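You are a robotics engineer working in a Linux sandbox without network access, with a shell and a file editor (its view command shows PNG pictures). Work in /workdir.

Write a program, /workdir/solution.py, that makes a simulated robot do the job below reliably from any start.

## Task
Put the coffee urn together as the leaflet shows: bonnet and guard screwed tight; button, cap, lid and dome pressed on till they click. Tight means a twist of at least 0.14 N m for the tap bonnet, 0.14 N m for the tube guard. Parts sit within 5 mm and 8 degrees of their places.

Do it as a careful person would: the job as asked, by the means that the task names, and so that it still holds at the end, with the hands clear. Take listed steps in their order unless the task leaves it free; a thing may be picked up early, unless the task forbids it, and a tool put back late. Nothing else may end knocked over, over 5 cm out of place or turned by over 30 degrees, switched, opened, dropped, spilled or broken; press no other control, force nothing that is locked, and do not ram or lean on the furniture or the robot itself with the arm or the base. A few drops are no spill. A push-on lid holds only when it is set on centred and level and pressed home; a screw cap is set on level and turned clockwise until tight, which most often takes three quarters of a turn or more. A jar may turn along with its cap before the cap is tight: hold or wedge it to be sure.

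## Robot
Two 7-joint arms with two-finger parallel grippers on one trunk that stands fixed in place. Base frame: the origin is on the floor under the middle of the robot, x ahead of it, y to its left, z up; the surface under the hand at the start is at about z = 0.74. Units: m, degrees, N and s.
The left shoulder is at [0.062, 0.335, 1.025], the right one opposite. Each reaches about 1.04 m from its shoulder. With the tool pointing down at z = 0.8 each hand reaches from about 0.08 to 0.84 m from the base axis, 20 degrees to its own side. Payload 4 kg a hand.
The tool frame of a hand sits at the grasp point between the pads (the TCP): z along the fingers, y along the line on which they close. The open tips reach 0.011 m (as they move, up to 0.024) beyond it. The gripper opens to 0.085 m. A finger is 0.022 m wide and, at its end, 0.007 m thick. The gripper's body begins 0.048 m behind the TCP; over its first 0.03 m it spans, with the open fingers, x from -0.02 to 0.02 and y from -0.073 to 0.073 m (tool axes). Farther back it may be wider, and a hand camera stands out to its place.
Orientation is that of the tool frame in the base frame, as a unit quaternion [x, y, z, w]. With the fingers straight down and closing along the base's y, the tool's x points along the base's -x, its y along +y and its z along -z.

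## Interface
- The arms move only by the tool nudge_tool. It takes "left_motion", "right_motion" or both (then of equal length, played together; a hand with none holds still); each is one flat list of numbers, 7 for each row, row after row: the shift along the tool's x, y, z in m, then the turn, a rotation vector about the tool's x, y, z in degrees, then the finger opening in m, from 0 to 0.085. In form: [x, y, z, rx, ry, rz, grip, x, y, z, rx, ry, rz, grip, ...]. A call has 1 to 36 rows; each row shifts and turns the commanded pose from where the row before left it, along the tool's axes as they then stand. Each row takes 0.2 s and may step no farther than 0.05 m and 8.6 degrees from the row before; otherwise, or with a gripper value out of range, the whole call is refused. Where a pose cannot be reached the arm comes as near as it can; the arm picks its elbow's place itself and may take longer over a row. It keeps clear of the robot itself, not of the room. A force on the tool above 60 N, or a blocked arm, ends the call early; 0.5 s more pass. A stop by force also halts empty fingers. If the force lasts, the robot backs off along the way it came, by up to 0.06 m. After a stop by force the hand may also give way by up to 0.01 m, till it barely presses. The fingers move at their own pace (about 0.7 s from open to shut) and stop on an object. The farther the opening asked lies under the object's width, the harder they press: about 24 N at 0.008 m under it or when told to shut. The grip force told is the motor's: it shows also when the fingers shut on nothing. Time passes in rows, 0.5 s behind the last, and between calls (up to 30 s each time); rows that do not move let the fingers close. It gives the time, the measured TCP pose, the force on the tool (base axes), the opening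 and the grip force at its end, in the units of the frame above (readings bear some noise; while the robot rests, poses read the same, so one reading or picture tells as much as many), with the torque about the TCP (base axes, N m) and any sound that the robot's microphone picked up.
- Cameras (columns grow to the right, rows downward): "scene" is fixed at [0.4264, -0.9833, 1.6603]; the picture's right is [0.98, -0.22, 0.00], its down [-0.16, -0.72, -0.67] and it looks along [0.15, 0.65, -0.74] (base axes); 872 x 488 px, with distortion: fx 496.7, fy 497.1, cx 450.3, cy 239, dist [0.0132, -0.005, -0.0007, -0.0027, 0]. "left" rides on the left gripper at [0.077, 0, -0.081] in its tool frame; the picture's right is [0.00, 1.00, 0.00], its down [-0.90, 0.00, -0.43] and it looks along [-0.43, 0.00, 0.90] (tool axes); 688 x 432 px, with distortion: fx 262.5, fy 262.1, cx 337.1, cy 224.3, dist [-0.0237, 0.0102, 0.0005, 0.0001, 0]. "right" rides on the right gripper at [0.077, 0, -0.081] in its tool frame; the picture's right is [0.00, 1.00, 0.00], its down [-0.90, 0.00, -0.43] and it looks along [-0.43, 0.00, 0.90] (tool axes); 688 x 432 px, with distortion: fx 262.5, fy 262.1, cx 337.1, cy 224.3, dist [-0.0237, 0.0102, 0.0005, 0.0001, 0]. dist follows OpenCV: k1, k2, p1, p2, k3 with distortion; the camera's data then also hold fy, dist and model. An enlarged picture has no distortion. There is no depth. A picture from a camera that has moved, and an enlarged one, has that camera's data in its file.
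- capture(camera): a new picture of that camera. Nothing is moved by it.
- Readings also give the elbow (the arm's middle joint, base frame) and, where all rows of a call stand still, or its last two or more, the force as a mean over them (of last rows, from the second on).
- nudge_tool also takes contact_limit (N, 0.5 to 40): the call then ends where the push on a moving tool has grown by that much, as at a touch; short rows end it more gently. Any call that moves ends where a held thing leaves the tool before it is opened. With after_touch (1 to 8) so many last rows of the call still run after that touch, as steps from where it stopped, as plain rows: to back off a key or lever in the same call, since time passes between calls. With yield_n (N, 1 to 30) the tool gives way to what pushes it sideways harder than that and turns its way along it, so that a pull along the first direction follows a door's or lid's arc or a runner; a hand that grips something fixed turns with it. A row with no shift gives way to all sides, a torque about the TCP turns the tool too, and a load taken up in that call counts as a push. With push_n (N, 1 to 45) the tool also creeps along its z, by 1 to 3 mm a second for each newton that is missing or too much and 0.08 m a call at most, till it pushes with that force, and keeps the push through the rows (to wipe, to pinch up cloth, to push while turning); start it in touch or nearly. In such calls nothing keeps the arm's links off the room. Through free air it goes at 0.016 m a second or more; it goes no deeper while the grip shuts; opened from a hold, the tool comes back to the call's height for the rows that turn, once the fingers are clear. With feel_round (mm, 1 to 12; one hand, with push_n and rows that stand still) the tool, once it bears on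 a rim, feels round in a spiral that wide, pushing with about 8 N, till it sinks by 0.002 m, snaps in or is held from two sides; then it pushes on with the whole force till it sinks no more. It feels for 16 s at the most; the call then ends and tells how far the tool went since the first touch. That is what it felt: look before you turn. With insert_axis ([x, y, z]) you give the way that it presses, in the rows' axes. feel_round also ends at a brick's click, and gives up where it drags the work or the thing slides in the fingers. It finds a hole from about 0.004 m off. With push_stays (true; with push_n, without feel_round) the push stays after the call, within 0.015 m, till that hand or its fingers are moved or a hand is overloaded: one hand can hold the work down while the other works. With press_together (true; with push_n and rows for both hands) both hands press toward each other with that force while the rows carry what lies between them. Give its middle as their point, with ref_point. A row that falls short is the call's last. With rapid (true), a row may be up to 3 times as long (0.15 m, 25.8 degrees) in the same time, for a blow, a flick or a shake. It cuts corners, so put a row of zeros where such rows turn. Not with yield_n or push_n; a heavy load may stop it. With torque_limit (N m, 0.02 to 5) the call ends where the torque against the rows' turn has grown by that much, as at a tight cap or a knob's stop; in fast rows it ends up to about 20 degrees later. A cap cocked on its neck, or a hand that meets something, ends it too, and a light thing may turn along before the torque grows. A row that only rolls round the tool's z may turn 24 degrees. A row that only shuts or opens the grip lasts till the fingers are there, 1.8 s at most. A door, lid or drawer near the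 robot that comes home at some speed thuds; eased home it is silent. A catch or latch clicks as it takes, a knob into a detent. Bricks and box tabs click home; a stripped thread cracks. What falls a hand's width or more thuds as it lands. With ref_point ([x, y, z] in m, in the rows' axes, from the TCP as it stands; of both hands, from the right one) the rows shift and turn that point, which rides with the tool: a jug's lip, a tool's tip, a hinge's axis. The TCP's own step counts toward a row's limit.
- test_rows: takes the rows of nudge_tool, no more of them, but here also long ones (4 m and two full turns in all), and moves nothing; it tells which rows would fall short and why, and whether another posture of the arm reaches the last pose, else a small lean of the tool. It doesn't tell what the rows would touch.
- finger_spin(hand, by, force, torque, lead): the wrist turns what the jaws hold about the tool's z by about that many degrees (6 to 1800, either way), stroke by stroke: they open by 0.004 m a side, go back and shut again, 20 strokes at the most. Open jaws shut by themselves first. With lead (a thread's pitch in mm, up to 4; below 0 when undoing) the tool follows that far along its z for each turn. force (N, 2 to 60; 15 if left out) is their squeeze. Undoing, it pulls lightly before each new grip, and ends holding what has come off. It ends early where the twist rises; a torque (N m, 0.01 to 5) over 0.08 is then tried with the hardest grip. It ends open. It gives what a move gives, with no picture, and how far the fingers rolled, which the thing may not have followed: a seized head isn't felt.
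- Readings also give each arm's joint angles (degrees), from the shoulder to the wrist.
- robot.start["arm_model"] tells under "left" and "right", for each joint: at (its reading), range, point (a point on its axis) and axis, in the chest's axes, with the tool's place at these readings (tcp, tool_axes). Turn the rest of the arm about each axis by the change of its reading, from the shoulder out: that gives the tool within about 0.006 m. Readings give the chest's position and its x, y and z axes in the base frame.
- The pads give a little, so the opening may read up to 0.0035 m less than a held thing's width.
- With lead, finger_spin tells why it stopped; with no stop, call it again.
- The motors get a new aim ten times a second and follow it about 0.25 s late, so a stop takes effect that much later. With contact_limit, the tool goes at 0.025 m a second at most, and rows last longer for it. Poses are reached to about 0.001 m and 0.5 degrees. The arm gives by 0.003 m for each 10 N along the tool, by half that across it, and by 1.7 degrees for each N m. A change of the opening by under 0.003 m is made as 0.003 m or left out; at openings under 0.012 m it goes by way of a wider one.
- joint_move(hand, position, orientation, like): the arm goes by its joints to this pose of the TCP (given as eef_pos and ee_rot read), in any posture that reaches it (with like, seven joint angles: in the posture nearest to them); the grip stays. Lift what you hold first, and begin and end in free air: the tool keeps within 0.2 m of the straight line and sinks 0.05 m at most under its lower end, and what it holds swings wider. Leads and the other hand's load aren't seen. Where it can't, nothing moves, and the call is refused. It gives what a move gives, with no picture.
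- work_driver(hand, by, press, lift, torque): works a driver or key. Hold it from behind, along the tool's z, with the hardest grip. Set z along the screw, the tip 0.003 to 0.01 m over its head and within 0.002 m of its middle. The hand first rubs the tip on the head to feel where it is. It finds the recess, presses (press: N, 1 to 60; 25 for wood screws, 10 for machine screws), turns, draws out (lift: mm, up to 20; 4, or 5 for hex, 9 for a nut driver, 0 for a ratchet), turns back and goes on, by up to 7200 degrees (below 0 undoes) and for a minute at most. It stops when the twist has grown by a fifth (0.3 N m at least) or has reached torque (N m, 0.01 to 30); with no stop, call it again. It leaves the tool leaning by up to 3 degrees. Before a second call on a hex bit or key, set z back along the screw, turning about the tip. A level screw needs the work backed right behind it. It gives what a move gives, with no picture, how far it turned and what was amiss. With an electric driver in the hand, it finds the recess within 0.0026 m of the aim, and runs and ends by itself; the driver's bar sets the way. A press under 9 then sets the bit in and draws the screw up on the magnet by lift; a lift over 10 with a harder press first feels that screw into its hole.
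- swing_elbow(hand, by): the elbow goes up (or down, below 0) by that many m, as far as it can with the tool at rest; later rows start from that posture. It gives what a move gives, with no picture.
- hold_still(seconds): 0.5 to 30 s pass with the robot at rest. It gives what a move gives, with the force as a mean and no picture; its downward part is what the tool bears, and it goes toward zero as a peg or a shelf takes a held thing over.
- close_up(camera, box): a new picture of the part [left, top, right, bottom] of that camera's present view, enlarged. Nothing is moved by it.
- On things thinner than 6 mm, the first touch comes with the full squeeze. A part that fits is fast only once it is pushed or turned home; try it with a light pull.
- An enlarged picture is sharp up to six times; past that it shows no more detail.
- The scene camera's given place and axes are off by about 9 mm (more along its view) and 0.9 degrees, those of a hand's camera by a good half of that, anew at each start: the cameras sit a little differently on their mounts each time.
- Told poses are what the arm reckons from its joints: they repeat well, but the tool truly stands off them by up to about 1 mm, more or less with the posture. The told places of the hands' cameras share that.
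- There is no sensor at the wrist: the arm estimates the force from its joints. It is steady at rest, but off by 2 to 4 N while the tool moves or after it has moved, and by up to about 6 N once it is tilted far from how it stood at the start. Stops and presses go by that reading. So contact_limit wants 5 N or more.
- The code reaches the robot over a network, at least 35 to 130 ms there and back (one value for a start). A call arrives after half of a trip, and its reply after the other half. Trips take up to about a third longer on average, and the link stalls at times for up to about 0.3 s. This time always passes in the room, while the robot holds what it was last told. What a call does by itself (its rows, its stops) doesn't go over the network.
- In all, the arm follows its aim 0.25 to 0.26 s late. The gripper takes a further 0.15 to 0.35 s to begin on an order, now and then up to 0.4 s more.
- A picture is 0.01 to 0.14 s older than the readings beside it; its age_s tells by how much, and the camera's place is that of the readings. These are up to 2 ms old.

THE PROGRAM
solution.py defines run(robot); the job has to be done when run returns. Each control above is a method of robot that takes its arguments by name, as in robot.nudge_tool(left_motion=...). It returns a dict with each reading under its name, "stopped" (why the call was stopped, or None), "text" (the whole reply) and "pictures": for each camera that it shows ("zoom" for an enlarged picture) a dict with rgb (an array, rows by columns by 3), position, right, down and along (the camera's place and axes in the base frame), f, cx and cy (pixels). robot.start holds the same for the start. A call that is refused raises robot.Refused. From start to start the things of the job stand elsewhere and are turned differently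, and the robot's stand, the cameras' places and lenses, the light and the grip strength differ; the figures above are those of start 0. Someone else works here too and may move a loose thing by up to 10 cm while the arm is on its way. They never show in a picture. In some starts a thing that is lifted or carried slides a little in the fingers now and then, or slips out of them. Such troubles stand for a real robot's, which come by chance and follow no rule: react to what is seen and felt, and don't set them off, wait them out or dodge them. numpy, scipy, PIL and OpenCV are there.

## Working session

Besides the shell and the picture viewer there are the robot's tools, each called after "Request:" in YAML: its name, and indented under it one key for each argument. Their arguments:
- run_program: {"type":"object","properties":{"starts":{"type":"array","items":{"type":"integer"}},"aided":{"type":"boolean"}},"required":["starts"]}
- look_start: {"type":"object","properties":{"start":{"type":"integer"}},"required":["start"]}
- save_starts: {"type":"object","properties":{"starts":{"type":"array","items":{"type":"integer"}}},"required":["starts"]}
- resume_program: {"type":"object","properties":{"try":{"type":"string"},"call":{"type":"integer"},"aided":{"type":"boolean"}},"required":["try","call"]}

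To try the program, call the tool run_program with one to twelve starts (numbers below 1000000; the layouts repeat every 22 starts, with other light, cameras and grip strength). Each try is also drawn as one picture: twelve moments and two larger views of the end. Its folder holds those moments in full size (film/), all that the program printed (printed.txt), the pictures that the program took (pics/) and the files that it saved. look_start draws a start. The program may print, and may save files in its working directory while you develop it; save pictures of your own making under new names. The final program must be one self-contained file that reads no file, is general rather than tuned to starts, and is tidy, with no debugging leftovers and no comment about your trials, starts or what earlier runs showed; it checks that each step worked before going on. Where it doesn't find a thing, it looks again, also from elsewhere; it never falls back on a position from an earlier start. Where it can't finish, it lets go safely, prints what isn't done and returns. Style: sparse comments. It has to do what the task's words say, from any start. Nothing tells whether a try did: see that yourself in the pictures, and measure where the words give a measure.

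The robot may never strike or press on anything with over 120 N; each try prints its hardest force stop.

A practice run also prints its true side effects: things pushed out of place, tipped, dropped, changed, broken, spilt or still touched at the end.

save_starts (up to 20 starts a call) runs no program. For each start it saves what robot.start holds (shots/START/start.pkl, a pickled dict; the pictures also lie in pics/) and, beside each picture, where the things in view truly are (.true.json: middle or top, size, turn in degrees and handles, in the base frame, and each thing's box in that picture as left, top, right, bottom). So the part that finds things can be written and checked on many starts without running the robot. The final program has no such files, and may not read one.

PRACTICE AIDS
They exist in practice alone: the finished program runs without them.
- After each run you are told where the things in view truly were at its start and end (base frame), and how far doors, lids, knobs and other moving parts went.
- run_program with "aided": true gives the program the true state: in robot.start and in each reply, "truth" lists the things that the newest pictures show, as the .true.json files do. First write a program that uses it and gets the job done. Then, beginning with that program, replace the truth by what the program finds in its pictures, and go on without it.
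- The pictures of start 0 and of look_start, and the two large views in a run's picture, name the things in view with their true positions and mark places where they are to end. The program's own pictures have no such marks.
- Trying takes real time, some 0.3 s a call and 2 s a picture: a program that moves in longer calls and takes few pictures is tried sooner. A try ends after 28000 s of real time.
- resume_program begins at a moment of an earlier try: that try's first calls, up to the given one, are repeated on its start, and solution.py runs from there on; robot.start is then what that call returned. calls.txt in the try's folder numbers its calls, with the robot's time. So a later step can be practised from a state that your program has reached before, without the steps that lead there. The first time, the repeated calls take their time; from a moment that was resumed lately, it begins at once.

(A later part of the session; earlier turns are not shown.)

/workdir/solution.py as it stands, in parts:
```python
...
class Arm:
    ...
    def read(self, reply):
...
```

```bash
cd /workdir && sed -n 1,330p src/f_job.py
```

```text
# ---------------------------------------------------------------- the job

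LOOKOUTS = {'left': [(0.50, 0.08, 1.06, -90, 0), (0.62, 0.02, 1.08, -30, 28), (0.66, 0.25, 1.08, -10, 28),
                     (0.50, 0.25, 1.06, 90, 0)],
            'right': [(0.50, -0.55, 1.06, -90, 0), (0.66, -0.50, 1.08, 0, 28), (0.66, -0.20, 1.08, 15, 28),
                      (0.50, -0.28, 1.06, 90, 0)]}
THREAD_PITCH, THREAD_LENGTH = 1.5 * MM, 3 * 360


class Job(Bench):
    urn_lost = False

    # ------------------------------------------------------------ moving

    def drive(self, arm, goal):
        arm.untangle()
        arm.reaim()
        for waypoint in self.route(arm, goal):
            for stage in between(arm.aim, waypoint, 0.4, 50):
                arrived = arm.go(stage, 0.025 if arm.load else 0.04) and norm(stage[:3] - arm.position) < 0.012
                self.check_grip(arm)
                arm.lift_elbow()
                arm.reaim()
                if not arrived:
                    raise Setback(f'the {arm.side} hand was held up on its way')

    def travel(self, arm, goal):
        other = self.arms[arm is self.arms[0]]
        if norm(other.position - other.park[:3]) > 0.02:
            self.drive(other, other.park)
        self.drive(arm, goal)

    def go_look(self, arm, things, pose):
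        """Brings the camera, from near this pose, to where it sees the things."""
        back, side, up = grid([0, 0.015, 0.03, 0.05, 0.08, 0.11], [0, -0.03, 0.03], [0, 0.02, 0.05]).T
        shifts = np.outer(side, heading(pose[3] + 90)) - np.outer(back, heading(pose[3])) + np.outer(up, UP)
        poses = pose + np.c_[shifts, np.zeros((len(shifts), 2))]
        self.travel(arm, self.viewpoint(arm, things, poses, 4 * norm(shifts) + 2 * np.abs(side)))

    @staticmethod
    def check_grip(arm):
        if arm.load and not arm.holding:
            arm.part.lose(arm.carried().centre, fallen=True)
            arm.load = None
            raise Setback(f'the {arm.part.name} slipped out of the fingers')

    # ------------------------------------------------------------ finding

    def look_round(self, vary=True):
        views = [arm.photograph() for arm in self.arms]
        for arm in self.arms:
            for pose in LOOKOUTS[arm.side]:
                with suppress(Setback):
                    self.travel(arm, pose + vary * self.random.uniform(-1, 1, 5) * [0.04, 0.04, 0, 20, 0])
                    views.append(arm.photograph())
        return views

    def spot_urn(self, views):
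        foot = find_urn(views, self.area, 'steel' if len(self.stack('well')) > 3 else 'black')
        self.set_urn(foot, tap_bearing(views, foot, {site: self.stack(site)[-1] for site in ('socket', 'tap')}))
        self.urn_lost = False

    def spot(self, part, views, area, slack=0.0015):
        """Takes the part to be where the views show it best, if they do."""
        part.base, known = None, [*self.solids(part, self.holder), self.leaflet]
        area = np.clip(area, np.repeat(self.area[::2] + 0.012, 2), np.repeat(self.area[1::2] - 0.012, 2))
        guesses = scan(views, part.shape, part.likely_leans, area, slack, known, 0.005 * (not part.stands))
        if guesses and guesses[0][0] > 0.035:
            part.base, part.axis = guesses[0][1].base, guesses[0][1].axis
            if not part.stands and not part.lies:
                self.holder = Thing(HOLDER, np.r_[part.base[:2], TABLE])
        return part.base is not None

    def mask(self, views):
        for view, thing in product(views, self.solids()):
            if thing.shape.radius > 0.05:
                view.cover(thing.hull())
            view.cover(self.leaflet.hull())

    def survey(self):
        views = self.look_round(vary=self.foot is not None)
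        self.area = find_table(views)
        self.spot_urn(views)
        self.leaflet = find_leaflet(views, self.area)
        parts = {part.name: part for part in self.parts}
        for names, slack in ((('spreader', 'lid', 'basket', 'button', 'dome', 'cap'), 0.007),
                             (('sleeve', 'bonnet', 'sight tube', 'stem', 'guard', 'plunger'), 0.0015)):
            self.mask(views)
            for part in map(parts.get, names):
                self.spot(part, views, self.area, slack)
            calibrate(self.arms, views, [part for part in self.parts if part.base is not None and part.lean < 45])

    def look_near(self, place):
        arm, target = min(self.arms, key=lambda arm: norm(place - arm.shoulder)), np.r_[place[:2], TABLE]
        views, azimuth = [], bearing(place - arm.shoulder)
        for twist in (-70, 0, 70):
            poses = grid([0], [0], [0], azimuth + twist + np.array([0, -20, 20]), [10, 25, 40])
            poses[:, :3] = target - frames(poses) @ (arm.lens['position'] + 0.36 * unit(np.array([-0.2, 0, 1])))
            with suppress(Setback):
                self.travel(arm, self.viewpoint(arm, [Thing(HOLDER, target)], poses, np.abs(poses[:, 4] - 20) / 100))
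                views.append(arm.photograph())
        return views

    def search(self, part):
        """Looks for a part round where it was last seen, and then all over the table."""
        areas = [np.repeat(part.last_seen[:2], 2) + np.array([-0.16, 0.16] * 2)] if part.losses % 3 else []
        for area in [*areas, self.area]:
            views = self.look_round() if area is self.area else self.look_near(part.last_seen)
            self.mask(views)
            for part.fallen in sorted({part.fallen, True}) if views else ():
                if self.spot(part, views, area):
                    return
        raise Setback(f'the {part.name} is not to be seen')

    def locate(self, arm, part):
        """Measures the place of a loose part from close by."""
        reach = 0.011 + part.shape.radius / 3
        view, others = arm.photograph([part], reach + 0.01), self.solids(part)
        spot = np.r_[part.centre[:2], part.base[2] - part.shape.rest(part.lean)]
        freedom, fits = np.r_[np.eye(6)[:3] * [[0.005], [0.005], [0.0008]], SPIN * 0.004 / part.extent], []
        for lean in part.likely_leans:
            yaws = np.arange(0, 360, 0.13 / part.extent) if 45 < lean < 135 else [0]
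            fits.append(best_fit(view, [resting(part.shape, spot, yaw, lean) for yaw in yaws], freedom, others, reach))
        seen, quality = max(fits, key=lambda result: support(view, *result, others))
        if quality < 0.3:
            part.lose(part.centre)
            raise Setback(f'the {part.name} is not where it was')
        part.base, part.axis = np.r_[seen.base[:2], spot[2] + part.shape.rest(seen.lean)], seen.axis

    def sight(self, arm, site):
        """Measures where a site of the urn is."""
        stack, load = self.stack(site), [arm.carried()] if arm.load else []
        view = arm.photograph(stack, 0.015)
        moved, quality = fit(view, stack, SLIDE * 0.004, self.solids(*stack) + load, 0.012)
        if quality < 0.25:
            self.urn_lost = True
            raise Setback('the urn is not where it was')
        place = moved[0].base
        yaw = self.yaw + wrap(bearing(place - self.foot) - self.yaw) if SITES[site] else self.yaw
        self.set_urn(place - heading(yaw) * SITES[site], yaw)

    def measure_load(self, arm):
        """Measures how the load sits between the pads, where it may have slid or pivoted."""
        (x, y, z), held, others = arm.axes.T, arm.carried(), self.solids()
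        freedom = [np.r_[x * 1.5 * MM, 0, 0, 0], np.r_[y * 0.4 * MM, 0, 0, 0], np.r_[z * MM, 0, 0, 0],
                   np.r_[0, 0, 0, y * 0.04], np.r_[0, 0, 0, x * 0.006]]
        view, pivot = arm.photograph([held], 0.012), arm.position + z * (FINGERTIP - 0.008)
        seen, quality = best_fit(view, [held], freedom, others, 0.004, pivot)
        pitches = np.arange(-0.5, 0.51, 0.05) if quality < 0.45 else [0]
        guesses = [held.turned(pivot, y * pitch, -UP * slide) for pitch, slide in grid(pitches, np.arange(-2, 9, 2) * MM)]
        slid, better = best_fit(view, guesses, freedom, others, 0.006, pivot)
        if support(view, slid, better - 0.06, others) > support(view, seen, quality, others):
            seen, quality = slid, better
        if quality < 0.25:
            raise Setback(f'the {arm.part.name} has shifted in the fingers')
        arm.hold(seen)

    def inspect(self, arm, part, height):
        """Looks at the part's site, from up to three sides, for the part near this height."""
        berth, pose = self.berth(part, height), shifted(arm.pose, UP * 0.005)
        for twist in (0, 50, -50):
            with suppress(Setback):
                self.go_look(arm, [berth], pose + [0, 0, 0.02 * abs(twist) / 50, twist, 0])
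                view = arm.photograph([berth], 0.015)
                seen, quality = best_fit(view, [berth], np.eye(6)[:3] * 0.002, self.solids(part), 0.005)
                if quality > 0.25 and norm((seen.base - berth.base)[:2]) < 0.005:
                    return seen
        return None

    # ------------------------------------------------------------ handling

    def pick(self, part):
        """Takes the part up; returns the arm, and the place and pose where it is to go next."""
        for _ in range(4):
            arm, pose, place, aim = self.plan(part)
            arm.opening, before = part.width + 0.012, part.copy()
            self.go_look(arm, [part], shifted(pose, UP * self.hover_height(part, pose)))
            self.locate(arm, part)
            if norm(part.base - before.base) < 0.008 and part.axis @ before.axis > 0.97:
                pose[3] += wrap(bearing(part.axis) - bearing(before.axis)) * part.lies
                pose = part.gripping(part, pose)
                height = self.hover_height(part, pose)
                if np.isfinite(self.descents(arm, pose[None], height, arm.opening, part)[0]):
                    break
        else:
            raise Setback(f'no grip on the {part.name} is free')
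        self.travel(arm, shifted(pose, UP * height))
        arm.settle(shifted(pose, UP * height), 0.6 * MM)
        if not arm.sink(height, 0.005):
            arm.rise(pose[2] + height - arm.position[2])
            raise Setback(f'the fingers met something above the {part.name}')
        arm.settle(pose, 0.8 * MM)
        arm.grip(part.width - 0.009)
        if not arm.holding or abs(arm.width - part.width) > 0.005:
            arm.grip(part.width + 0.016)
            arm.rise(height)
            raise Setback(f'the fingers missed the {part.name}')
        arm.hold(part)
        arm.load.base[1] = arm.load.axis[1] = 0
        arm.part, part.base, part.fallen, part.losses = part, None, False, 0
        arm.rise(height)
        self.check_grip(arm)
        return arm, place, aim

    def let_go(self, arm):
        part, held = arm.part, arm.carried()
        arm.grip(part.width + 0.010)
        arm.load = None
        tips = arm.position[2] - FINGERTIP
        arm.rise(max(self.hover_height(held, arm.pose), part.fitted * (part.clear + 0.02 - tips)))

    def set_down(self, arm, place, aim):
        """Puts the load on the table."""
        self.travel(arm, shifted(arm.placing(place, aim[3])[0], UP * 0.035))
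        with suppress(Setback):
            self.measure_load(arm)
        arm.settle(shifted(arm.placing(place, aim[3])[0], UP * 0.03), MM)
        arm.sink(0.024, 0.005)
        arm.sink(0.015, 0.0015)
        arm.rise(1.2 * MM)
        self.check_grip(arm)
        arm.part.base, arm.part.axis = np.r_[arm.carried().base[:2], place.base[2]], place.axis
        self.let_go(arm)

    def insert(self, arm, part, yaw):
        """Lowers the load into its fitting, feeling round for the way in where it meets a rim."""
        for radius, slide in np.array([(0.7, 0), (1.3, 2), (2, 4)]) * MM:
            over = self.approach(arm, yaw)
            self.go_look(arm, self.stack(part.site), over)
            self.measure_load(arm)
            self.sight(arm, part.site)
            over = self.approach(arm, over[3])
            self.travel(arm, over)
            yaw, height, bottom = over[3], part.clear + GAP, self.lowest(arm, part, over[3])
            offsets = [np.zeros(3)] * 2 + list(heading(yaw + np.array([0, 180, 60, 240, 120, 300])) * radius)
            while offsets:
                arm.settle(shifted(arm.placing(self.berth(part, height), yaw)[0], offsets[0]))
                early = height > part.meet + 2 * GAP
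                goal = part.meet + GAP if early else bottom - GAP * (bottom == part.seat)
                free = arm.sink(height - goal, 0.004 if early else 0.0015)
                self.check_grip(arm)
                height = arm.carried().base[2]
                if height < min(part.entered + slide, part.meet - 1.5 * MM):
                    return
                if not free:
                    offsets.pop(0)
                    height += GAP
                    arm.rise(GAP)
            arm.rise(over[2] - arm.position[2], 0.005)
        raise Setback(f'the {part.name} does not go in')

    def press(self, arm, part):
        """Presses till it clicks; out on the pipe also inward, or the urn would tip."""
        inward = -heading(self.yaw) * 0.7 * max(SITES[part.site] - 0.06, 0) / (part.seat - TABLE)
        while not arm.clicked:
            if arm.force[2] > 42 or arm.carried().base[2] < part.seat - 0.005:
                raise Setback(f'the {part.name} does not click')
            arm.go(shifted(arm.aim, (inward - UP) * 1.2 * MM))

    def twist(self, arm, part, start, end, tilt):
        """Swings the open fingers to one yaw, grips, and turns to the other; tells how far it got."""
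        poses = self.sweep(part, arm.aim[3], start, tilt)
        arm.follow(poses[1:])
        arm.settle(poses[-1], MM)
        arm.grip(part.width - 0.009)
        if not arm.holding:
            raise Setback(f'the fingers missed the {part.name}')
        poses = self.sweep(part, start, end, tilt)[1:]
        poses[:, 2] -= THREAD_PITCH * (start - poses[:, 3]) / 360 + 0.7 * MM
        arm.follow(poses, torque_limit=0.4)
        arm.grip(part.width + 0.010)
        return start - arm.aim[3]

    def tighten(self, part):
        """Runs the part down its thread in long strokes, and makes it tight in short ones.

        Fingers that slip on a tight part drag the urn, least of all when they close across the pipe.
        """
        arm, start, end, tilt = self.stroke(part)
        arm.opening = part.width + 0.012
        self.go_look(arm, self.stack(part.site), shifted(self.sweep(part, start, end, tilt)[0], UP * 0.04))
        self.sight(arm, part.site)
        above = shifted(self.sweep(part, start, end, tilt)[0], UP * 0.03)
        self.travel(arm, above)
        arm.settle(above)
        try:
            if not arm.sink(0.03, 0.005):
                raise Setback(f'the fingers met something above the {part.name}')
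            stalls = 0
            while part.thread > 35 and stalls < 3:
                gain = self.twist(arm, part, start, max(end, start - part.thread + 30), tilt)
                part.thread, stalls = part.thread - gain, (stalls + 1) * (gain < 25)
            yaws = np.linspace(start - 15, end + 15, 40)
            across = yaws[np.abs(heading(yaws) @ heading(self.yaw)).argmax()]
            for _ in range(4):
                self.twist(arm, part, across + 15, across - 15, tilt)
        finally:
            arm.grip(part.width + 0.010)
            arm.rise(above[2] - arm.position[2])
        self.go_look(arm, self.stack(part.site), arm.pose)
        self.sight(arm, part.site)
        seen = self.inspect(arm, part, part.seat)
        if seen is None or seen.base[2] > part.seat + GAP:
            part.thread = 360
            raise Setback(f'the {part.name} is not seen to be screwed down')
        part.base[2] = part.seat

    def attach(self, arm, part, yaw):
        """Fits the load, lets it go and looks whether it sits."""
        arm.clicked = False
        self.insert(arm, part, yaw)
        if part.finish == 'press':
            self.press(arm, part)
        height = arm.carried().base[2] if part.finish == 'screw' else part.seat
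        part.base, part.axis, part.fitted, part.thread = self.site(part.site, height), UP, True, THREAD_LENGTH
        self.let_go(arm)
        seen = self.inspect(arm, part, height)
        if seen is None:
            part.lose(part.centre, fallen=True)
            raise Setback(f'the {part.name} is not to be seen in its place')
        if seen.base[2] > height + 0.005:
            part.base, part.fitted = seen.base, False
            raise Setback(f'the {part.name} sits too high')

    def lift_clear(self):
        """Draws a load up out of whatever it was being fitted to."""
        for arm in self.arms:
            if arm.load and norm((arm.carried().base - self.site(arm.part.site))[:2]) < 0.01:
                arm.rise(max(0, arm.part.clear + 0.015 - arm.carried().base[2]), 0.005)
```

```bash
cd /workdir && sed -n 331,700p src/f_job.py
```

```text
    def advance(self, part, regrip):
        """Takes the next step that the part needs."""
        arm = next((arm for arm in self.arms if arm.load), None)
        if self.urn_lost:
            self.spot_urn(self.look_round())
        elif arm and regrip:
            self.set_down(arm, *self.lay_by(arm))
        elif arm:
            self.attach(arm, part, arm.pose[3])
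        elif part.base is None:
            self.search(part)
        elif not part.fitted:
            arm, place, aim = self.pick(part)
            if place:
                self.set_down(arm, place, aim)
            else:
                self.attach(arm, part, aim[3])
        else:
            if part.finish == 'screw':
                self.tighten(part)
            part.done = True

    def install(self, part):
        setbacks = 0
        for _ in range(30):
            try:
                self.advance(part, regrip=setbacks % 2 == 0)
            except Setback as setback:
                print(f'Trying again: {setback}.')
                setbacks += 1
                self.lift_clear()
            if part.done:
                return
            if setbacks > 11:
                break
        raise Setback(f'the {part.name} could not be fitted')

    def prepare(self):
        for _ in range(3):
            try:
                return self.survey()
            except Setback as setback:
                print(f'Looking again: {setback}.')
        raise Setback('the things on the table could not be made out')

    def withdraw(self):
        for arm in self.arms:
            if arm.load:
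                with suppress(Setback):
                    self.set_down(arm, *self.lay_by(arm))
            if arm.load:
                arm.sink(0.4, 0.005)
                self.let_go(arm)
        for arm in self.arms:
            with suppress(Setback):
                self.drive(arm, arm.park)


def run(robot):
    job = Job(robot)
    try:
        job.prepare()
        for part in job.parts:
            job.install(part)
    except (Setback, robot.Refused) as setback:
        print(f'Stopping: {setback}.')
    job.withdraw()
    undone = [part.name for part in job.parts if not part.done]
    print(f'Not done: {", ".join(undone)}.' if undone else 'The urn is together.')
```

```bash
cd /workdir && cat w/debug.py | head -150; cat w/build.py; python3 w/build.py && python3 -c "import ast;ast.parse(open('solution.py').read())" && awk 'length>120{print FILENAME": "FNR}' src/*.py
```

```text
# ================================================================ practice hooks
import pickle as _pk, time as _time, os as _os, traceback as _tb, resource as _res, json as _json
np.set_printoptions(precision=1, suppress=True, linewidth=200)
_NAMES={'plunger':'tap plunger','bonnet':'tap bonnet','button':'tap button','sight tube':'sight tube','guard':'tube guard','cap':'guard cap','stem':'pump stem','sleeve':'spacer sleeve','basket':'coffee basket','spreader':'spreader plate','lid':'urn lid','dome':'lid dome'}
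_S=dict(n=0,truth={},job=None,clock=0,pic=0,part=None,ctx='')
_logf=open('log.txt','w',buffering=1)
def _log(*a): print('%d t%.0f'%(_S['n'],_S['clock']),*a,file=_logf)
_print=print
def print(*a,**k):
    _print(*a,**k)
    if 'file' not in k: _log('PRINT',*a)
def _mm(v): return (np.array(v)-[0,0,TABLE])*1000
_call=Arm.call
class _Robot:
    def __init__(s,robot): s.robot,s.start,s.Refused=robot,robot.start,robot.Refused
    def __getattr__(s,name):
        def f(**kw):
            _S['n']+=1
            try: r=getattr(s.robot,name)(**kw)
            except s.Refused as e: _log('REFUSED',name,str(e)[:200]); raise
            _S['clock']=r.get('clock',_S['clock'])
            for t in r.get('truth') or []:
                o=_S['truth'].get(t['name']); _S['truth'][t['name']]=t
                if o and (norm(np.array(o['centre'])-t['centre'])>0.004 or abs(o['tilt']-t['tilt'])>3) and not(_S['part'] and _NAMES[_S['part'].name]==t['name'] and _S['part'].base is None): _log('   TRUTH moved',t['name'],_mm(o['centre']),o['yaw'],o['tilt'],'->',_mm(t['centre']),t['yaw'],t['tilt'])
            return r
        return f
def _c(self,control,**kw):
    r=_call(self,control,**kw)
    notes=[l for l in r['text'].split('\n') if l.strip() and not l.startswith(('left_','right_','chest','clock')) and 'joints allow' not in l and control not in('capture','close_up') and 'truth' not in l[:8]]
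    m=kw.get(self.side+'_motion'); o={k:v for k,v in kw.items() if not k.endswith('_motion') and k not in('box','camera','hand')}
    if control not in('capture','close_up'):
        _log('    .',self.side[0],control[:5].replace('nudge',''),len(m)//7 if m else '',''.join(k[0]+str(v) for k,v in o.items()),_mm(self.position),self.pose[3:],'F',self.force,'Tz%.2f'%self.torque[2],'T7%+.2f'%(-self.torque@self.axes[:,2]),'w%.1f'%(self.width*1000),('b%.1f'%((self.carried().base[2]-TABLE)*1000) if self.load else ''),('q%d,%d,%d'%tuple(self.joints[:3]) if (m and len(m)>28 and not o) or control!='nudge_tool' else ''),' | '.join(notes)[:260])
    return r
Arm.call=_c
def _true(name):
    t=_S['truth'].get(_NAMES[name]); return t
def _err(thing,name):
    t=_true(name)
    return 'no truth' if not t else 'err %s tilt %.1f/%s'%((thing.centre-t['centre'])*1000,thing.lean,t['tilt'])
def _uerr(job):
    u=_S['truth'].get('urn body')
    if not u: return ''
    c=np.array(u['centre'])-0.053*heading(u['yaw']-90.); return 'urn err %s %.1f'%((job.foot-c)[:2]*1000,wrap(job.yaw-u['yaw']+90))
_fit=fit
_os.makedirs('fits',exist_ok=True)
def fit(view,things,freedom,others=(),reach=0.0,pivot=None,*a,**k):
    out=_fit(view,things,freedom,others,reach,pivot,*a,**k)
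    return out if _S.get('quiet') else _rec(view,things,freedom,others,reach,pivot,out)
_fr=best_fit
def best_fit(view,guesses,freedom,others,reach,pivot=None):
    _S['quiet']=1; r=_fr(view,guesses,freedom,others,reach,pivot); _S['quiet']=0
    _rec(view,[min(guesses,key=lambda g:norm(g.base-r[0].base)+0.02*norm(g.axis-r[0].axis))],freedom,others,reach,pivot,([r[0]],r[1])); return r
def _rec(view,things,freedom,others,reach,pivot,out):
    _S['pic']+=1
    name='fits/%03d_%s_%s'%(_S['pic'],_S['part'].name.split()[-1] if _S['part'] else '',_S['ctx'])
    _log('  fit',name,'q%.2f'%out[1],'shift',(out[0][0].centre-things[0].centre)*1000,'turn %.1f'%np.degrees(np.arccos(np.clip(out[0][0].axis@things[0].axis,-1,1))))
    im=cv2.cvtColor(view.rgb,4).copy()
    for q in view.project(view.outline(out[0],others,7)[0]): cv2.circle(im,tuple(np.int32(np.clip(q,-999,9999)*16)),16,(255,0,255),-1,16,4)
    cv2.putText(im,name[5:]+' %.2f'%out[1],(4,22),0,0.8,(0,255,255),2); cv2.imwrite(name+'.jpg',im)
    key=lambda t:(t.shape.profile,t.shape.colour,t.base,t.axis)
    _pk.dump(dict(png=cv2.imencode('.png',view.rgb)[1],told=view.told,f=view.f,middle=view.middle,mount=view.arm.mount,p=view.arm.position,R=view.arm.axes,w=view.arm.width,things=[key(t) for t in things],others=[key(t) for t in others],freedom=freedom,reach=reach,pivot=pivot,out=[key(t) for t in out[0]],q=out[1],truth=dict(_S['truth'])),open(name+'.pkl','wb'))
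    return out
def _wrap(name,after=None):
    f=getattr(Job,name)
    def g(self,*a,**k):
        _S['job']=self; old=_S['ctx']; _S['ctx']=name
        if name=='install': _S['part']=a[0]
        _log('>',name,*[getattr(x,'name',getattr(x,'side',x if isinstance(x,str) else '')) for x in a]); t0=_time.process_time()
        try:
            r=f(self,*a,**k)
            if after: _log('<',name,after(self,r,*a),'cpu%.1f'%(_time.process_time()-t0))
            return r
        finally: _S['ctx']=old
    setattr(Job,name,g)
def _state(j):
    d=dict(area=j.area,foot=j.foot,yaw=j.yaw,leaflet=(j.leaflet.foot,bearing(j.leaflet.axes[:,0])),holder=j.holder and j.holder.base,mounts=[a.mount for a in j.arms],parts=[(p.base,p.axis,p.fitted,p.fallen,p.last_seen) for p in j.parts])
    _pk.dump(d,open('state_%d.pkl'%_S['n'],'wb')); return 'STATE %d'%_S['n']
def _sv(j,r): return _state(j)+' '+_uerr(j)+' area %s '%(j.area*1000)+' '.join('%s:%s'%(p.name[:4],'-' if p.base is None or not _true(p.name) else '%.0f'%(1000*norm(p.centre-_true(p.name)['centre']))) for p in j.parts)+' mounts %s'%[np.r_[a.mount[:3]*1000,np.degrees(a.mount[3:])] for a in j.arms]
_wrap('survey',_sv); _wrap('install',lambda j,r,p:_state(j))
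_wrap('locate',lambda j,r,arm,p:_err(p,p.name)); _wrap('sight',lambda j,r,*a:_uerr(j)); _wrap('measure_load',lambda j,r,arm,*a:_err(arm.carried(),arm.part.name))
_wrap('plan',lambda j,r,p:'%s %s %s %s'%(r[0].side,r[1][3:],r[2] and _mm(r[2].base),r[3][3:]))
_wrap('search',lambda j,r,p:_err(p,p.name)); _wrap('inspect',lambda j,r,arm,p,h:r and _err(r,p.name))
_ph=Arm.photograph
def _photo(self,things=(),*a):
    v=_ph(self,things,*a)
    if not len(things): _S.setdefault('wide',[]).append(dict(side=self.side,png=cv2.imencode('.png',v.rgb)[1],told=v.told,f=v.f,middle=v.middle,p=self.position,R=self.axes,w=self.width,mount=self.mount,n=_S['n'],ctx=_S['ctx'])); _pk.dump((_S['wide'],_S['truth'] if _S['ctx']=='survey' else _S.get('truth0'),_S['truth']),open('wide.pkl','wb'))
    if _S['ctx']=='survey': _S['truth0']=dict(_S['truth'])
    return v
Arm.photograph=_photo
for _n in('insert','tighten','set_down','let_go','pick'): _wrap(_n)
_run=run
def run(robot):
    if RESUME:
        def survey(j):
            d=_pk.load(open(RESUME,'rb')); j.area=d['area']; j.leaflet=Leaflet(*d['leaflet']); j.holder=None if d['holder'] is None else Thing(HOLDER,d['holder'])
            for a,m in zip(j.arms,d['mounts']): a.mount,a.calibrated,a.opening=m,True,min(0.085,float(a.width))
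            for p,s in zip(j.parts,d['parts']): p.base,p.axis,p.fitted,p.fallen,p.last_seen=s
            j.set_urn(d['foot'],d['yaw']); j.untangled=1; done=[p for p in j.parts if p.fitted]; inst=j.install
            j.install=lambda p: setattr(p,'done',True) if any(p is q for q in done) else inst(p)
        Job.survey=survey
    try: _run(_Robot(robot))
    except BaseException: _log(_tb.format_exc()); raise
    finally: _print('calls %d, robot time %.0f, cpu %.0f, mem %.0f MB'%(_S['n'],_S['clock'],_time.process_time(),_res.getrusage(0).ru_maxrss/1024))
"""build.py [final] | [resume state file]"""
import sys,glob
s=''.join(open(f).read() for f in sorted(glob.glob('/workdir/src/*.py')))
if sys.argv[1:]!=['final']: s+='\nRESUME=%r\n'%(sys.argv[1] if sys.argv[1:] else None)+open('/workdir/w/debug.py').read()
compile(s,'solution.py','exec'); open('/workdir/solution.py','w').write(s); print(len(s.split('\n')),'lines')
1646 lines
src/c_vision.py: 358
src/f_job.py: 150
```

Request:
run_program:
  starts: [13,16,17,18,19,9,10,15]
  aided: true

```text
start 13: the program ran to its end; ended at 438 s after 267 calls; force stops 0; side effects: none; picture: runs/022_start13/film.png
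truly, at the start (base frame, m): urn body middle [0.667, -0.174, 0.842], turned -170.0 degrees; tap plunger middle [0.403, -0.562, 0.765], turned -106.0 degrees; sight tube middle [0.605, -0.477, 0.787], turned -65.0 degrees; pump stem middle [0.698, -0.409, 0.804], turned 19.0 degrees; spacer sleeve middle [0.423, -0.234, 0.75], turned -29.0 degrees; coffee basket middle [0.746, 0.085, 0.76], turned -83.0 degrees; spreader plate middle [0.724, 0.296, 0.749], turned 112.0 degrees; tap bonnet middle [0.577, -0.357, 0.747], turned -17.0 degrees; tap button middle [0.692, -0.476, 0.749], turned -159.0 degrees; tube guard middle [0.486, -0.4, 0.752], turned 18.0 degrees; guard cap middle [0.47, -0.271, 0.747], turned 90.0 degrees; urn lid middle [0.484, 0.149, 0.76], turned -126.0 degrees; lid dome middle [0.42, -0.028, 0.754], turned -164.0 degrees; tube holder middle [0.605, -0.477, 0.751], turned -65.0 degrees
truly, at the end (base frame, m): urn body middle [0.667, -0.174, 0.842], turned -170.0 degrees; tap plunger middle [0.403, -0.562, 0.765], turned -106.0 degrees; sight tube middle [0.605, -0.477, 0.787], turned -65.0 degrees; pump stem middle [0.698, -0.409, 0.804], turned 19.0 degrees; spacer sleeve middle [0.423, -0.234, 0.75], turned -29.0 degrees; coffee basket middle [0.746, 0.085, 0.76], turned -83.0 degrees; spreader plate middle [0.724, 0.296, 0.749], turned 112.0 degrees; tap bonnet middle [0.577, -0.357, 0.747], turned -17.0 degrees; tap button middle [0.692, -0.476, 0.749], turned -159.0 degrees; tube guard middle [0.486, -0.4, 0.752], turned 18.0 degrees; guard cap middle [0.47, -0.271, 0.747], turned 90.0 degrees; urn lid middle [0.484, 0.149, 0.76], turned -126.0 degrees; lid dome middle [0.42, -0.028, 0.754], turned -164.0 degrees; tube holder middle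 [0.605, -0.477, 0.751], turned -65.0 degrees
Trying again: the plunger is not where it was.
Trying again: no hand can bring the plunger to the urn.
Trying again: no hand can bring the plunger to the urn.
Trying again: the plunger is not where it was.
Trying again: no hand can bring the plunger to the urn.
Trying again: no hand can bring the plunger to the urn.
Trying again: no hand can bring the plunger to the urn.
Trying again: no hand can bring the plunger to the urn.
Trying again: no hand can bring the plunger to the urn.
Trying again: no hand can bring the plunger to the urn.
Trying again: no hand can bring the plunger to the urn.
Trying again: no hand can bring the plunger to the urn.
Stopping: the plunger could not be fitted.
Not done: plunger, bonnet, button, sight tube, guard, cap, stem, sleeve, basket, spreader, lid, dome.
calls 267, robot time 438, cpu 78, mem 388 MB

start 16: the program ran to its end; ended at 954 s after 598 calls; force stops 0; side effects: none; picture: runs/022_start16/film.png
truly, at the start (base frame, m): urn body middle [0.612, -0.005, 0.842], turned -89.0 degrees; tap plunger middle [0.661, -0.313, 0.765], turned 174.0 degrees; sight tube middle [0.6, -0.33, 0.787], turned -69.0 degrees; pump stem middle [0.775, -0.167, 0.804], turned 67.0 degrees; spacer sleeve middle [0.448, -0.306, 0.75], turned 75.0 degrees; coffee basket middle [0.664, 0.204, 0.76], turned -11.0 degrees; spreader plate middle [0.765, 0.405, 0.749], turned -101.0 degrees; tap bonnet middle [0.528, -0.33, 0.747], turned 10.0 degrees; tap button middle [0.694, -0.157, 0.749], turned 67.0 degrees; tube guard middle [0.414, -0.181, 0.752], turned 39.0 degrees; guard cap middle [0.758, -0.266, 0.747], turned -118.0 degrees; urn lid middle [0.553, 0.406, 0.76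], turned 48.0 degrees; lid dome middle [0.544, 0.166, 0.754], turned 128.0 degrees; tube holder middle [0.6, -0.33, 0.751], turned -69.0 degrees
truly, at the end (base frame, m): urn body middle [0.605, -0.005, 0.842], turned -90.0 degrees; tap plunger middle [0.487, -0.005, 0.843], turned -154.0 degrees; sight tube middle [0.547, -0.005, 0.878], turned -66.0 degrees; pump stem middle [0.658, -0.005, 0.872], turned 82.0 degrees; spacer sleeve middle [0.657, -0.005, 0.871], turned -146.0 degrees; coffee basket middle [0.664, 0.205, 0.76], turned -28.0 degrees; spreader plate middle [0.765, 0.405, 0.749], turned -101.0 degrees; tap bonnet middle [0.486, -0.005, 0.843], turned 46.0 degrees; tap button middle [0.487, -0.005, 0.867], turned 91.0 degrees; tube guard middle [0.546, -0.005, 0.88], turned 153.0 degrees; guard cap middle [0.546, -0.005, 0.924], turned -89.0 degrees; urn lid middle [0.553, 0.406, 0.76], turned 48.0 degrees; lid dome middle [0.544, 0.166, 0.754], turned 128.0 degrees; tube holder middle [0.6, -0.33, 0.751], turned -69.0 degrees
Trying again: the button is not where it was.
Trying again: the basket slipped out of the fingers.
Trying again: no hand can bring the basket to the urn.
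Trying again: no hand can bring the basket to the urn.
Trying again: no hand can bring the basket to the urn.
Trying again: no hand can bring the basket to the urn.
Trying again: no hand can bring the basket to the urn.
Trying again: no hand can bring the basket to the urn.
Trying again: no hand can bring the basket to the urn.
Trying again: no hand can bring the basket to the urn.
Trying again: no hand can bring the basket to the urn.
Trying again: no hand can bring the basket to the urn.
Trying again: no hand can bring the basket to the urn.
Stopping: the basket could not be fitted.
Not done: basket, spreader, lid, dome.
calls 598, robot time 954, cpu 59, mem 393 MB

start 17: the program ran to its end; ended at 160 s after 101 calls; force stops 0; side effects: none; picture: runs/022_start17/film.png
truly, at the start (base frame, m): urn body middle [0.737, -0.173, 0.842], turned 84.0 degrees; tap plunger middle [0.579, -0.635, 0.765], turned 145.0 degrees; sight tube middle [0.566, -0.436, 0.787], turned -106.0 degrees; pump stem middle [0.695, -0.349, 0.804], turned 84.0 degrees; spacer sleeve middle [0.537, -0.269, 0.75], turned 138.0 degrees; coffee basket middle [0.493, -0.033, 0.76], turned 0.0 degrees; spreader plate middle [0.737, 0.109, 0.749], turned 101.0 degrees; tap bonnet middle [0.497, -0.331, 0.747], turned -57.0 degrees; tap button middle [0.73, -0.53, 0.749], turned -113.0 degrees; tube guard middle [0.56, -0.54, 0.752], turned -122.0 degrees; guard cap middle [0.49, -0.483, 0.747], turned -113.0 degrees; urn lid middle [0.503, 0.195, 0.76], turned -26.0 degrees; lid dome middle [0.541, -0.203, 0.754], turned 11.0 degrees; tube holder middle [0.566, -0.436, 0.751], turned -106.0 degrees
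truly, at the end (base frame, m): urn body middle [0.737, -0.173, 0.842], turned 84.0 degrees; tap plunger middle [0.855, -0.184, 0.843], turned 168.0 degrees; sight tube middle [0.566, -0.436, 0.787], turned -106.0 degrees; pump stem middle [0.695, -0.349, 0.804], turned 84.0 degrees; spacer sleeve middle [0.537, -0.269, 0.75], turned 138.0 degrees; coffee basket middle [0.493, -0.033, 0.76], turned 0.0 degrees; spreader plate middle [0.737, 0.109, 0.749], turned 101.0 degrees; tap bonnet middle [0.855, -0.184, 0.847], turned -92.0 degrees; tap button middle [0.73, -0.53, 0.749], turned -113.0 degrees; tube guard middle [0.56, -0.54, 0.752], turned -122.0 degrees; guard cap middle [0.49, -0.483, 0.747], turned -113.0 degrees; urn lid middle [0.503, 0.195, 0.76], turned -26.0 degrees; lid dome middle [0.541, -0.203, 0.754], turned 11.0 degrees; tube holder middle [0.566, -0.436, 0.751], turned -106.0 degrees
Trying again: no hand has room to turn the bonnet.
Trying again: no hand has room to turn the bonnet.
Trying again: no hand has room to turn the bonnet.
Trying again: no hand has room to turn the bonnet.
Trying again: no hand has room to turn the bonnet.
Trying again: no hand has room to turn the bonnet.
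Trying again: no hand has room to turn the bonnet.
Trying again: no hand has room to turn the bonnet.
Trying again: no hand has room to turn the bonnet.
Trying again: no hand has room to turn the bonnet.
Trying again: no hand has room to turn the bonnet.
Trying again: no hand has room to turn the bonnet.
Stopping: the bonnet could not be fitted.
Not done: bonnet, button, sight tube, guard, cap, stem, sleeve, basket, spreader, lid, dome.
calls 101, robot time 160, cpu 22, mem 390 MB

start 18: the program ran to its end; ended at 1002 s after 718 calls; force stops 0; side effects: none; picture: runs/022_start18/film.png
truly, at the start (base frame, m): urn body middle [0.63, -0.15, 0.842], turned -90.0 degrees; tap plunger middle [0.518, -0.45, 0.765], turned -5.0 degrees; sight tube middle [0.716, -0.397, 0.787], turned -117.0 degrees; pump stem middle [0.613, -0.369, 0.804], turned -93.0 degrees; spacer sleeve middle [0.754, -0.322, 0.75], turned 34.0 degrees; coffee basket middle [0.73, 0.061, 0.76], turned -173.0 degrees; spreader plate middle [0.759, 0.246, 0.749], turned -78.0 degrees; tap bonnet middle [0.597, -0.292, 0.747], turned -49.0 degrees; tap button middle [0.567, -0.541, 0.749], turned -140.0 degrees; tube guard middle [0.45, -0.514, 0.752], turned 153.0 degrees; guard cap middle [0.709, -0.507, 0.747], turned 149.0 degrees; urn lid middle [0.503, 0.104, 0.76], turned -31.0 degrees; lid dome middle [0.437, -0.247, 0.754], turned -5.0 degrees
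truly, at the end (base frame, m): urn body middle [0.623, -0.153, 0.842], turned -95.0 degrees; tap plunger middle [0.505, -0.142, 0.843], turned 41.0 degrees; sight tube middle [0.565, -0.148, 0.878], turned -109.0 degrees; pump stem middle [0.677, -0.157, 0.872], turned -73.0 degrees; spacer sleeve middle [0.677, -0.157, 0.871], turned 32.0 degrees; coffee basket middle [0.677, -0.158, 0.901], turned 173.0 degrees; spreader plate middle [0.677, -0.157, 0.93], turned -49.0 degrees; tap bonnet middle [0.504, -0.142, 0.843], turned -33.0 degrees; tap button middle [0.505, -0.142, 0.867], turned -98.0 degrees; tube guard middle [0.564, -0.148, 0.88], turned -88.0 degrees; guard cap middle [0.564, -0.148, 0.924], turned -175.0 degrees; urn lid middle [0.676, -0.157, 0.958], turned -74.0 degrees; lid dome middle [0.676, -0.157, 0.983], turned -108.0 degrees
Trying again: the sight tube does not go in.
The urn is together.
calls 718, robot time 1002, cpu 57, mem 395 MB

start 19: the program ran to its end; ended at 766 s after 492 calls; force stops 0; side effects: none; picture: runs/022_start19/film.png
truly, at the start (base frame, m): urn body middle [0.613, -0.151, 0.842], turned 84.0 degrees; tap plunger middle [0.833, -0.207, 0.765], turned 72.0 degrees; sight tube middle [0.669, -0.523, 0.787], turned -100.0 degrees; pump stem middle [0.648, -0.612, 0.804], turned 111.0 degrees; spacer sleeve middle [0.583, -0.342, 0.75], turned -13.0 degrees; coffee basket middle [0.762, 0.061, 0.76], turned -94.0 degrees; spreader plate middle [0.749, 0.264, 0.749], turned -34.0 degrees; tap bonnet middle [0.665, -0.392, 0.747], turned -90.0 degrees; tap button middle [0.508, -0.298, 0.749], turned 134.0 degrees; tube guard middle [0.78, -0.436, 0.752], turned 128.0 degrees; guard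 cap middle [0.5, -0.546, 0.747], turned 124.0 degrees; urn lid middle [0.544, 0.159, 0.76], turned -83.0 degrees; lid dome middle [0.521, -0.368, 0.754], turned -113.0 degrees; tube holder middle [0.669, -0.523, 0.751], turned -100.0 degrees
truly, at the end (base frame, m): urn body middle [0.615, -0.151, 0.842], turned 84.0 degrees; sight tube middle [0.673, -0.157, 0.878], turned -81.0 degrees; pump stem middle [0.562, -0.146, 0.872], turned 160.0 degrees; spacer sleeve middle [0.562, -0.146, 0.871], turned 12.0 degrees; coffee basket middle [0.562, -0.146, 0.901], turned -132.0 degrees; spreader plate middle [0.562, -0.146, 0.93], turned -68.0 degrees; tap bonnet middle [0.733, -0.164, 0.843], turned -115.0 degrees; tap button middle [0.733, -0.163, 0.867], turned 54.0 degrees; tube guard middle [0.673, -0.157, 0.88], turned 140.0 degrees; guard cap middle [0.673, -0.157, 0.924], turned 166.0 degrees; urn lid middle [0.562, -0.146, 0.958], turned -110.0 degrees; lid dome middle [0.562, -0.146, 0.983], turned -88.0 degrees
The urn is together.
calls 492, robot time 766, cpu 39, mem 393 MB

start 9: the program ran to its end; ended at 800 s after 511 calls; force stops 0; side effects: none; picture: runs/022_start9/film.png
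truly, at the start (base frame, m): urn body middle [0.577, -0.069, 0.842], turned -91.0 degrees; tap plunger middle [0.562, -0.28, 0.765], turned 13.0 degrees; sight tube middle [0.712, -0.381, 0.787], turned -99.0 degrees; pump stem middle [0.541, -0.232, 0.804], turned 98.0 degrees; spacer sleeve middle [0.554, -0.362, 0.75], turned -168.0 degrees; coffee basket middle [0.718, 0.155, 0.76], turned 89.0 degrees; spreader plate middle [0.654, 0.317, 0.749], turned 38.0 degrees; tap bonnet middle [0.426, -0.297, 0.747], turned -70.0 degrees; tap button middle [0.443, -0.35, 0.749], turned 10.0 degrees; tube guard middle [0.492, -0.477, 0.752], turned -56.0 degrees; guard cap middle [0.628, -0.326, 0.747], turned 20.0 degrees; urn lid middle [0.428, 0.271, 0.76], turned 52.0 degrees; lid dome middle [0.398, 0.072, 0.754], turned -94.0 degrees; tube holder middle [0.712, -0.381, 0.751], turned -99.0 degrees
truly, at the end (base frame, m): urn body middle [0.572, -0.072, 0.842], turned -91.0 degrees; tap plunger middle [0.453, -0.069, 0.843], turned 69.0 degrees; sight tube middle [0.514, -0.071, 0.878], turned -94.0 degrees; pump stem middle [0.626, -0.073, 0.872], turned 66.0 degrees; spacer sleeve middle [0.626, -0.073, 0.871], turned -142.0 degrees; coffee basket middle [0.626, -0.073, 0.901], turned 23.0 degrees; spreader plate middle [0.626, -0.073, 0.93], turned 63.0 degrees; tap bonnet middle [0.454, -0.07, 0.843], turned -41.0 degrees; tap button middle [0.453, -0.069, 0.867], turned 62.0 degrees; tube guard middle [0.514, -0.071, 0.88], turned 148.0 degrees; guard cap middle [0.514, -0.071, 0.924], turned 47.0 degrees; urn lid middle [0.626, -0.073, 0.958], turned 100.0 degrees; lid dome middle [0.626, -0.073, 0.983], turned 165.0 degrees
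The urn is together.
calls 511, robot time 800, cpu 43, mem 387 MB

start 10: the program ran to its end; ended at 889 s after 576 calls; force stops 0; side effects: none; picture: runs/022_start10/film.png
truly, at the start (base frame, m): urn body middle [0.638, -0.055, 0.842], turned 92.0 degrees; tap plunger middle [0.475, -0.458, 0.765], turned -60.0 degrees; sight tube middle [0.616, -0.309, 0.787], turned -123.0 degrees; pump stem middle [0.567, -0.212, 0.804], turned -30.0 degrees; spacer sleeve middle [0.693, -0.238, 0.75], turned 69.0 degrees; coffee basket middle [0.856, 0.152, 0.76], turned -6.0 degrees; spreader plate middle [0.779, 0.396, 0.749], turned -36.0 degrees; tap bonnet middle [0.445, -0.36, 0.747], turned 153.0 degrees; tap button middle [0.792, -0.482, 0.749], turned -81.0 degrees; tube guard middle [0.656, -0.417, 0.752], turned 86.0 degrees; guard cap middle [0.588, -0.535, 0.747], turned -85.0 degrees; urn lid middle [0.508, 0.226, 0.76], turned 46.0 degrees; lid dome middle [0.416, -0.007, 0.754], turned 56.0 degrees; tube holder middle [0.616, -0.309, 0.751], turned -123.0 degrees
truly, at the end (base frame, m): urn body middle [0.644, -0.053, 0.842], turned 90.0 degrees; tap plunger middle [0.763, -0.053, 0.843], turned 51.0 degrees; sight tube middle [0.703, -0.053, 0.878], turned -161.0 degrees; pump stem middle [0.591, -0.053, 0.872], turned -47.0 degrees; coffee basket middle [0.591, -0.053, 0.901], turned -29.0 degrees; spreader plate middle [0.59, -0.053, 0.93], turned -77.0 degrees; tap bonnet middle [0.763, -0.054, 0.843], turned -92.0 degrees; tap button middle [0.763, -0.053, 0.867], turned -78.0 degrees; tube guard middle [0.703, -0.053, 0.88], turned 153.0 degrees; guard cap middle [0.703, -0.053, 0.924], turned -101.0 degrees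; urn lid middle [0.591, -0.053, 0.958], turned 114.0 degrees; lid dome middle [0.591, -0.053, 0.983], turned 41.0 degrees; tube holder middle [0.616, -0.309, 0.751], turned -123.0 degrees
The urn is together.
calls 576, robot time 889, cpu 44, mem 403 MB

start 15: the program ran to its end; ended at 1204 s after 781 calls; force stops 0; side effects: none; picture: runs/022_start15/film.png
truly, at the start (base frame, m): urn body middle [0.646, -0.146, 0.842], turned -91.0 degrees; tap plunger middle [0.437, -0.199, 0.765], turned -66.0 degrees; sight tube middle [0.568, -0.392, 0.787], turned -72.0 degrees; pump stem middle [0.587, -0.314, 0.804], turned -164.0 degrees; spacer sleeve middle [0.48, -0.449, 0.75], turned -36.0 degrees; coffee basket middle [0.528, 0.061, 0.76], turned -123.0 degrees; spreader plate middle [0.726, 0.262, 0.749], turned 100.0 degrees; tap bonnet middle [0.697, -0.555, 0.747], turned -20.0 degrees; tap button middle [0.721, -0.373, 0.749], turned 123.0 degrees; tube guard middle [0.437, -0.282, 0.752], turned 115.0 degrees; guard cap middle [0.369, -0.15, 0.747], turned 125.0 degrees; urn lid middle [0.486, 0.299, 0.76], turned 103.0 degrees; lid dome middle [0.392, 0.001, 0.754], turned -155.0 degrees; tube holder middle [0.568, -0.392, 0.751], turned -72.0 degrees
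truly, at the end (base frame, m): urn body middle [0.633, -0.155, 0.842], turned -98.0 degrees; tap plunger middle [0.516, -0.138, 0.843], turned -41.0 degrees; sight tube middle [0.575, -0.147, 0.878], turned -60.0 degrees; pump stem middle [0.686, -0.162, 0.872], turned -73.0 degrees; spacer sleeve middle [0.686, -0.162, 0.871], turned 92.0 degrees; coffee basket middle [0.687, -0.163, 0.901], turned 174.0 degrees; spreader plate middle [0.686, -0.162, 0.93], turned 101.0 degrees; tap bonnet middle [0.515, -0.138, 0.843], turned 28.0 degrees; tap button middle [0.516, -0.138, 0.867], turned 149.0 degrees; tube guard middle [0.575, -0.146, 0.88], turned -67.0 degrees; guard cap middle [0.575, -0.146, 0.924], turned 121.0 degrees; urn lid middle [0.686, -0.162, 0.958], turned 85.0 degrees; lid dome middle [0.686, -0.162, 0.983], turned -95.0 degrees; tube holder middle [0.568, -0.392, 0.751], turned -72.0 degrees
Trying again: the bonnet is not seen to be screwed down.
Trying again: the bonnet is not seen to be screwed down.
Trying again: the bonnet is not seen to be screwed down.
Trying again: the bonnet is not seen to be screwed down.
Trying again: the urn is not where it was.
The urn is together.
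calls 781, robot time 1204, cpu 59, mem 380 MB
```

```bash
cd /workdir && cat w/lg.sh; grep -n "PRINT\|TRUTH\|< survey\|< locate\|< search\|< plan\|fit " runs/022_start13/log.txt | cut -c1-260 | head -40
```

```text
#!/bin/bash
# lg.sh run from to [all]: log between call numbers
awk -v a=$2 -v b=$3 '$1+0>=a && $1+0<=b' /workdir/runs/$1/log.txt | ( [ "$4" ] && cat || grep -v '    \. \| > \(plan\|pick\|locate\|sight\|measure\|inspect\|let_go\)' ) | sed 's/  */ /g; s/\[ /[/g; s/ \]/]/g; s/fits\///; s/ cpu0\.[0-9]//; s/stopped in row \([0-9]*\) ([a-z]* hand): the force on the tool changed.*/TOUCH\1/; s/stopped in row \([0-9]*\) ([a-z]* hand): the torque grew.*/TORQUE\1/' | cut -c1-${W:-170}
24:34 t42 < survey STATE 34 urn err [-1.2  1.2] 0.0 area [ 395. 1100. -840.  540.] plun:- bonn:1 butt:1 sigh:1 guar:2 cap:1 stem:1 slee:1 bask:1 spre:1 lid:0 dome:1 mounts [array([-1.7,  0.5, -2.3, -0.1,  0.6, -0.2]), array([ 4.2, -0.4, -3.1,  0.6,  0.1,  0.5]
48:65 t98 < search err [ 357.8 -191.5  -17. ] tilt 90.0/0 cpu8.2
51:65 t98 < plan right [-60.  50.] [ 495. -120.    0.] [ 71.4 -40. ] cpu0.9
58:71 t119   fit fits/001_plunger_locate q0.11 shift [-11.6  10.1  -0.1] turn 0.0
59:71 t119   fit fits/002_plunger_locate q0.39 shift [ -1.7 -14.2   0.1] turn 30.7
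60:71 t119   fit fits/003_plunger_locate q0.23 shift [ 1.1 13.4 -0.1] turn 0.0
61:71 t119 < locate err [ 356.1 -205.7  -17. ] tilt 90.0/0 cpu1.2
63:71 t119 < plan right [-20.8  20. ] [ 477.3 -557.7    8. ] [45. 20.] cpu0.9
68:75 t128   fit fits/004_plunger_locate q0.05 shift [-1.5 -1.6  0. ] turn 0.0
69:75 t128   fit fits/005_plunger_locate q0.24 shift [-5.   8.1  0. ] turn 1.0
70:75 t128   fit fits/006_plunger_locate q0.09 shift [15.6  8.9  0.1] turn 0.0
71:75 t128 PRINT Trying again: the plunger is not where it was.
81:86 t144 < search err [ 364.3 -179.5  -17. ] tilt 90.0/0 cpu1.1
84:86 t144 PRINT Trying again: no hand can bring the plunger to the urn.
97:100 t165 < search err [ 361.9 -181.8  -17. ] tilt 90.0/0 cpu1.3
100:100 t165 PRINT Trying again: no hand can bring the plunger to the urn.
121:129 t204 < search err [ 370.2 -198.7  -17. ] tilt 90.0/0 cpu7.7
124:129 t204 < plan right [-15.  20.] [ 477.3 -557.7    8. ] [45. 20.] cpu0.9
128:132 t217   fit fits/007_plunger_locate q0.16 shift [-9.6 13.6  0.1] turn 0.0
129:132 t217   fit fits/008_plunger_locate q0.26 shift [-7.8 -8.8 -0. ] turn 2.8
130:132 t217   fit fits/009_plunger_locate q0.16 shift [ 7.7  2.8 -0.1] turn 0.0
131:132 t217 PRINT Trying again: the plunger is not where it was.
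142:144 t233 < search err [ 360.2 -182.4  -17. ] tilt 90.0/0 cpu1.2
145:144 t233 PRINT Trying again: no hand can bring the plunger to the urn.
157:157 t255 < search err [ 363.8 -181.8  -17. ] tilt 90.0/0 cpu1.3
160:157 t255 PRINT Trying again: no hand can bring the plunger to the urn.
183:188 t300 < search err [373.2 209.3 -17. ] tilt 90.0/0 cpu7.8
186:188 t300 PRINT Trying again: no hand can bring the plunger to the urn.
197:200 t326 < search err [375.3 203.7 -17. ] tilt 90.0/0 cpu2.2
200:200 t326 PRINT Trying again: no hand can bring the plunger to the urn.
210:211 t344 < search err [374.5 204.  -17. ] tilt 90.0/0 cpu2.2
213:211 t344 PRINT Trying again: no hand can bring the plunger to the urn.
234:240 t386 < search err [376.4 211.  -17. ] tilt 90.0/0 cpu8.4
237:240 t386 PRINT Trying again: no hand can bring the plunger to the urn.
249:253 t413 < search err [374.9 203.8 -17. ] tilt 90.0/0 cpu2.3
252:253 t413 PRINT Trying again: no hand can bring the plunger to the urn.
262:264 t430 < search err [373.5 202.6 -17. ] tilt 90.0/0 cpu2.3
265:264 t430 PRINT Trying again: no hand can bring the plunger to the urn.
266:264 t430 PRINT Stopping: the plunger could not be fitted.
270:267 t438 PRINT Not done: plunger, bonnet, button, sight tube, guard, cap, stem, sleeve, basket, spreader, lid, dome.
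```

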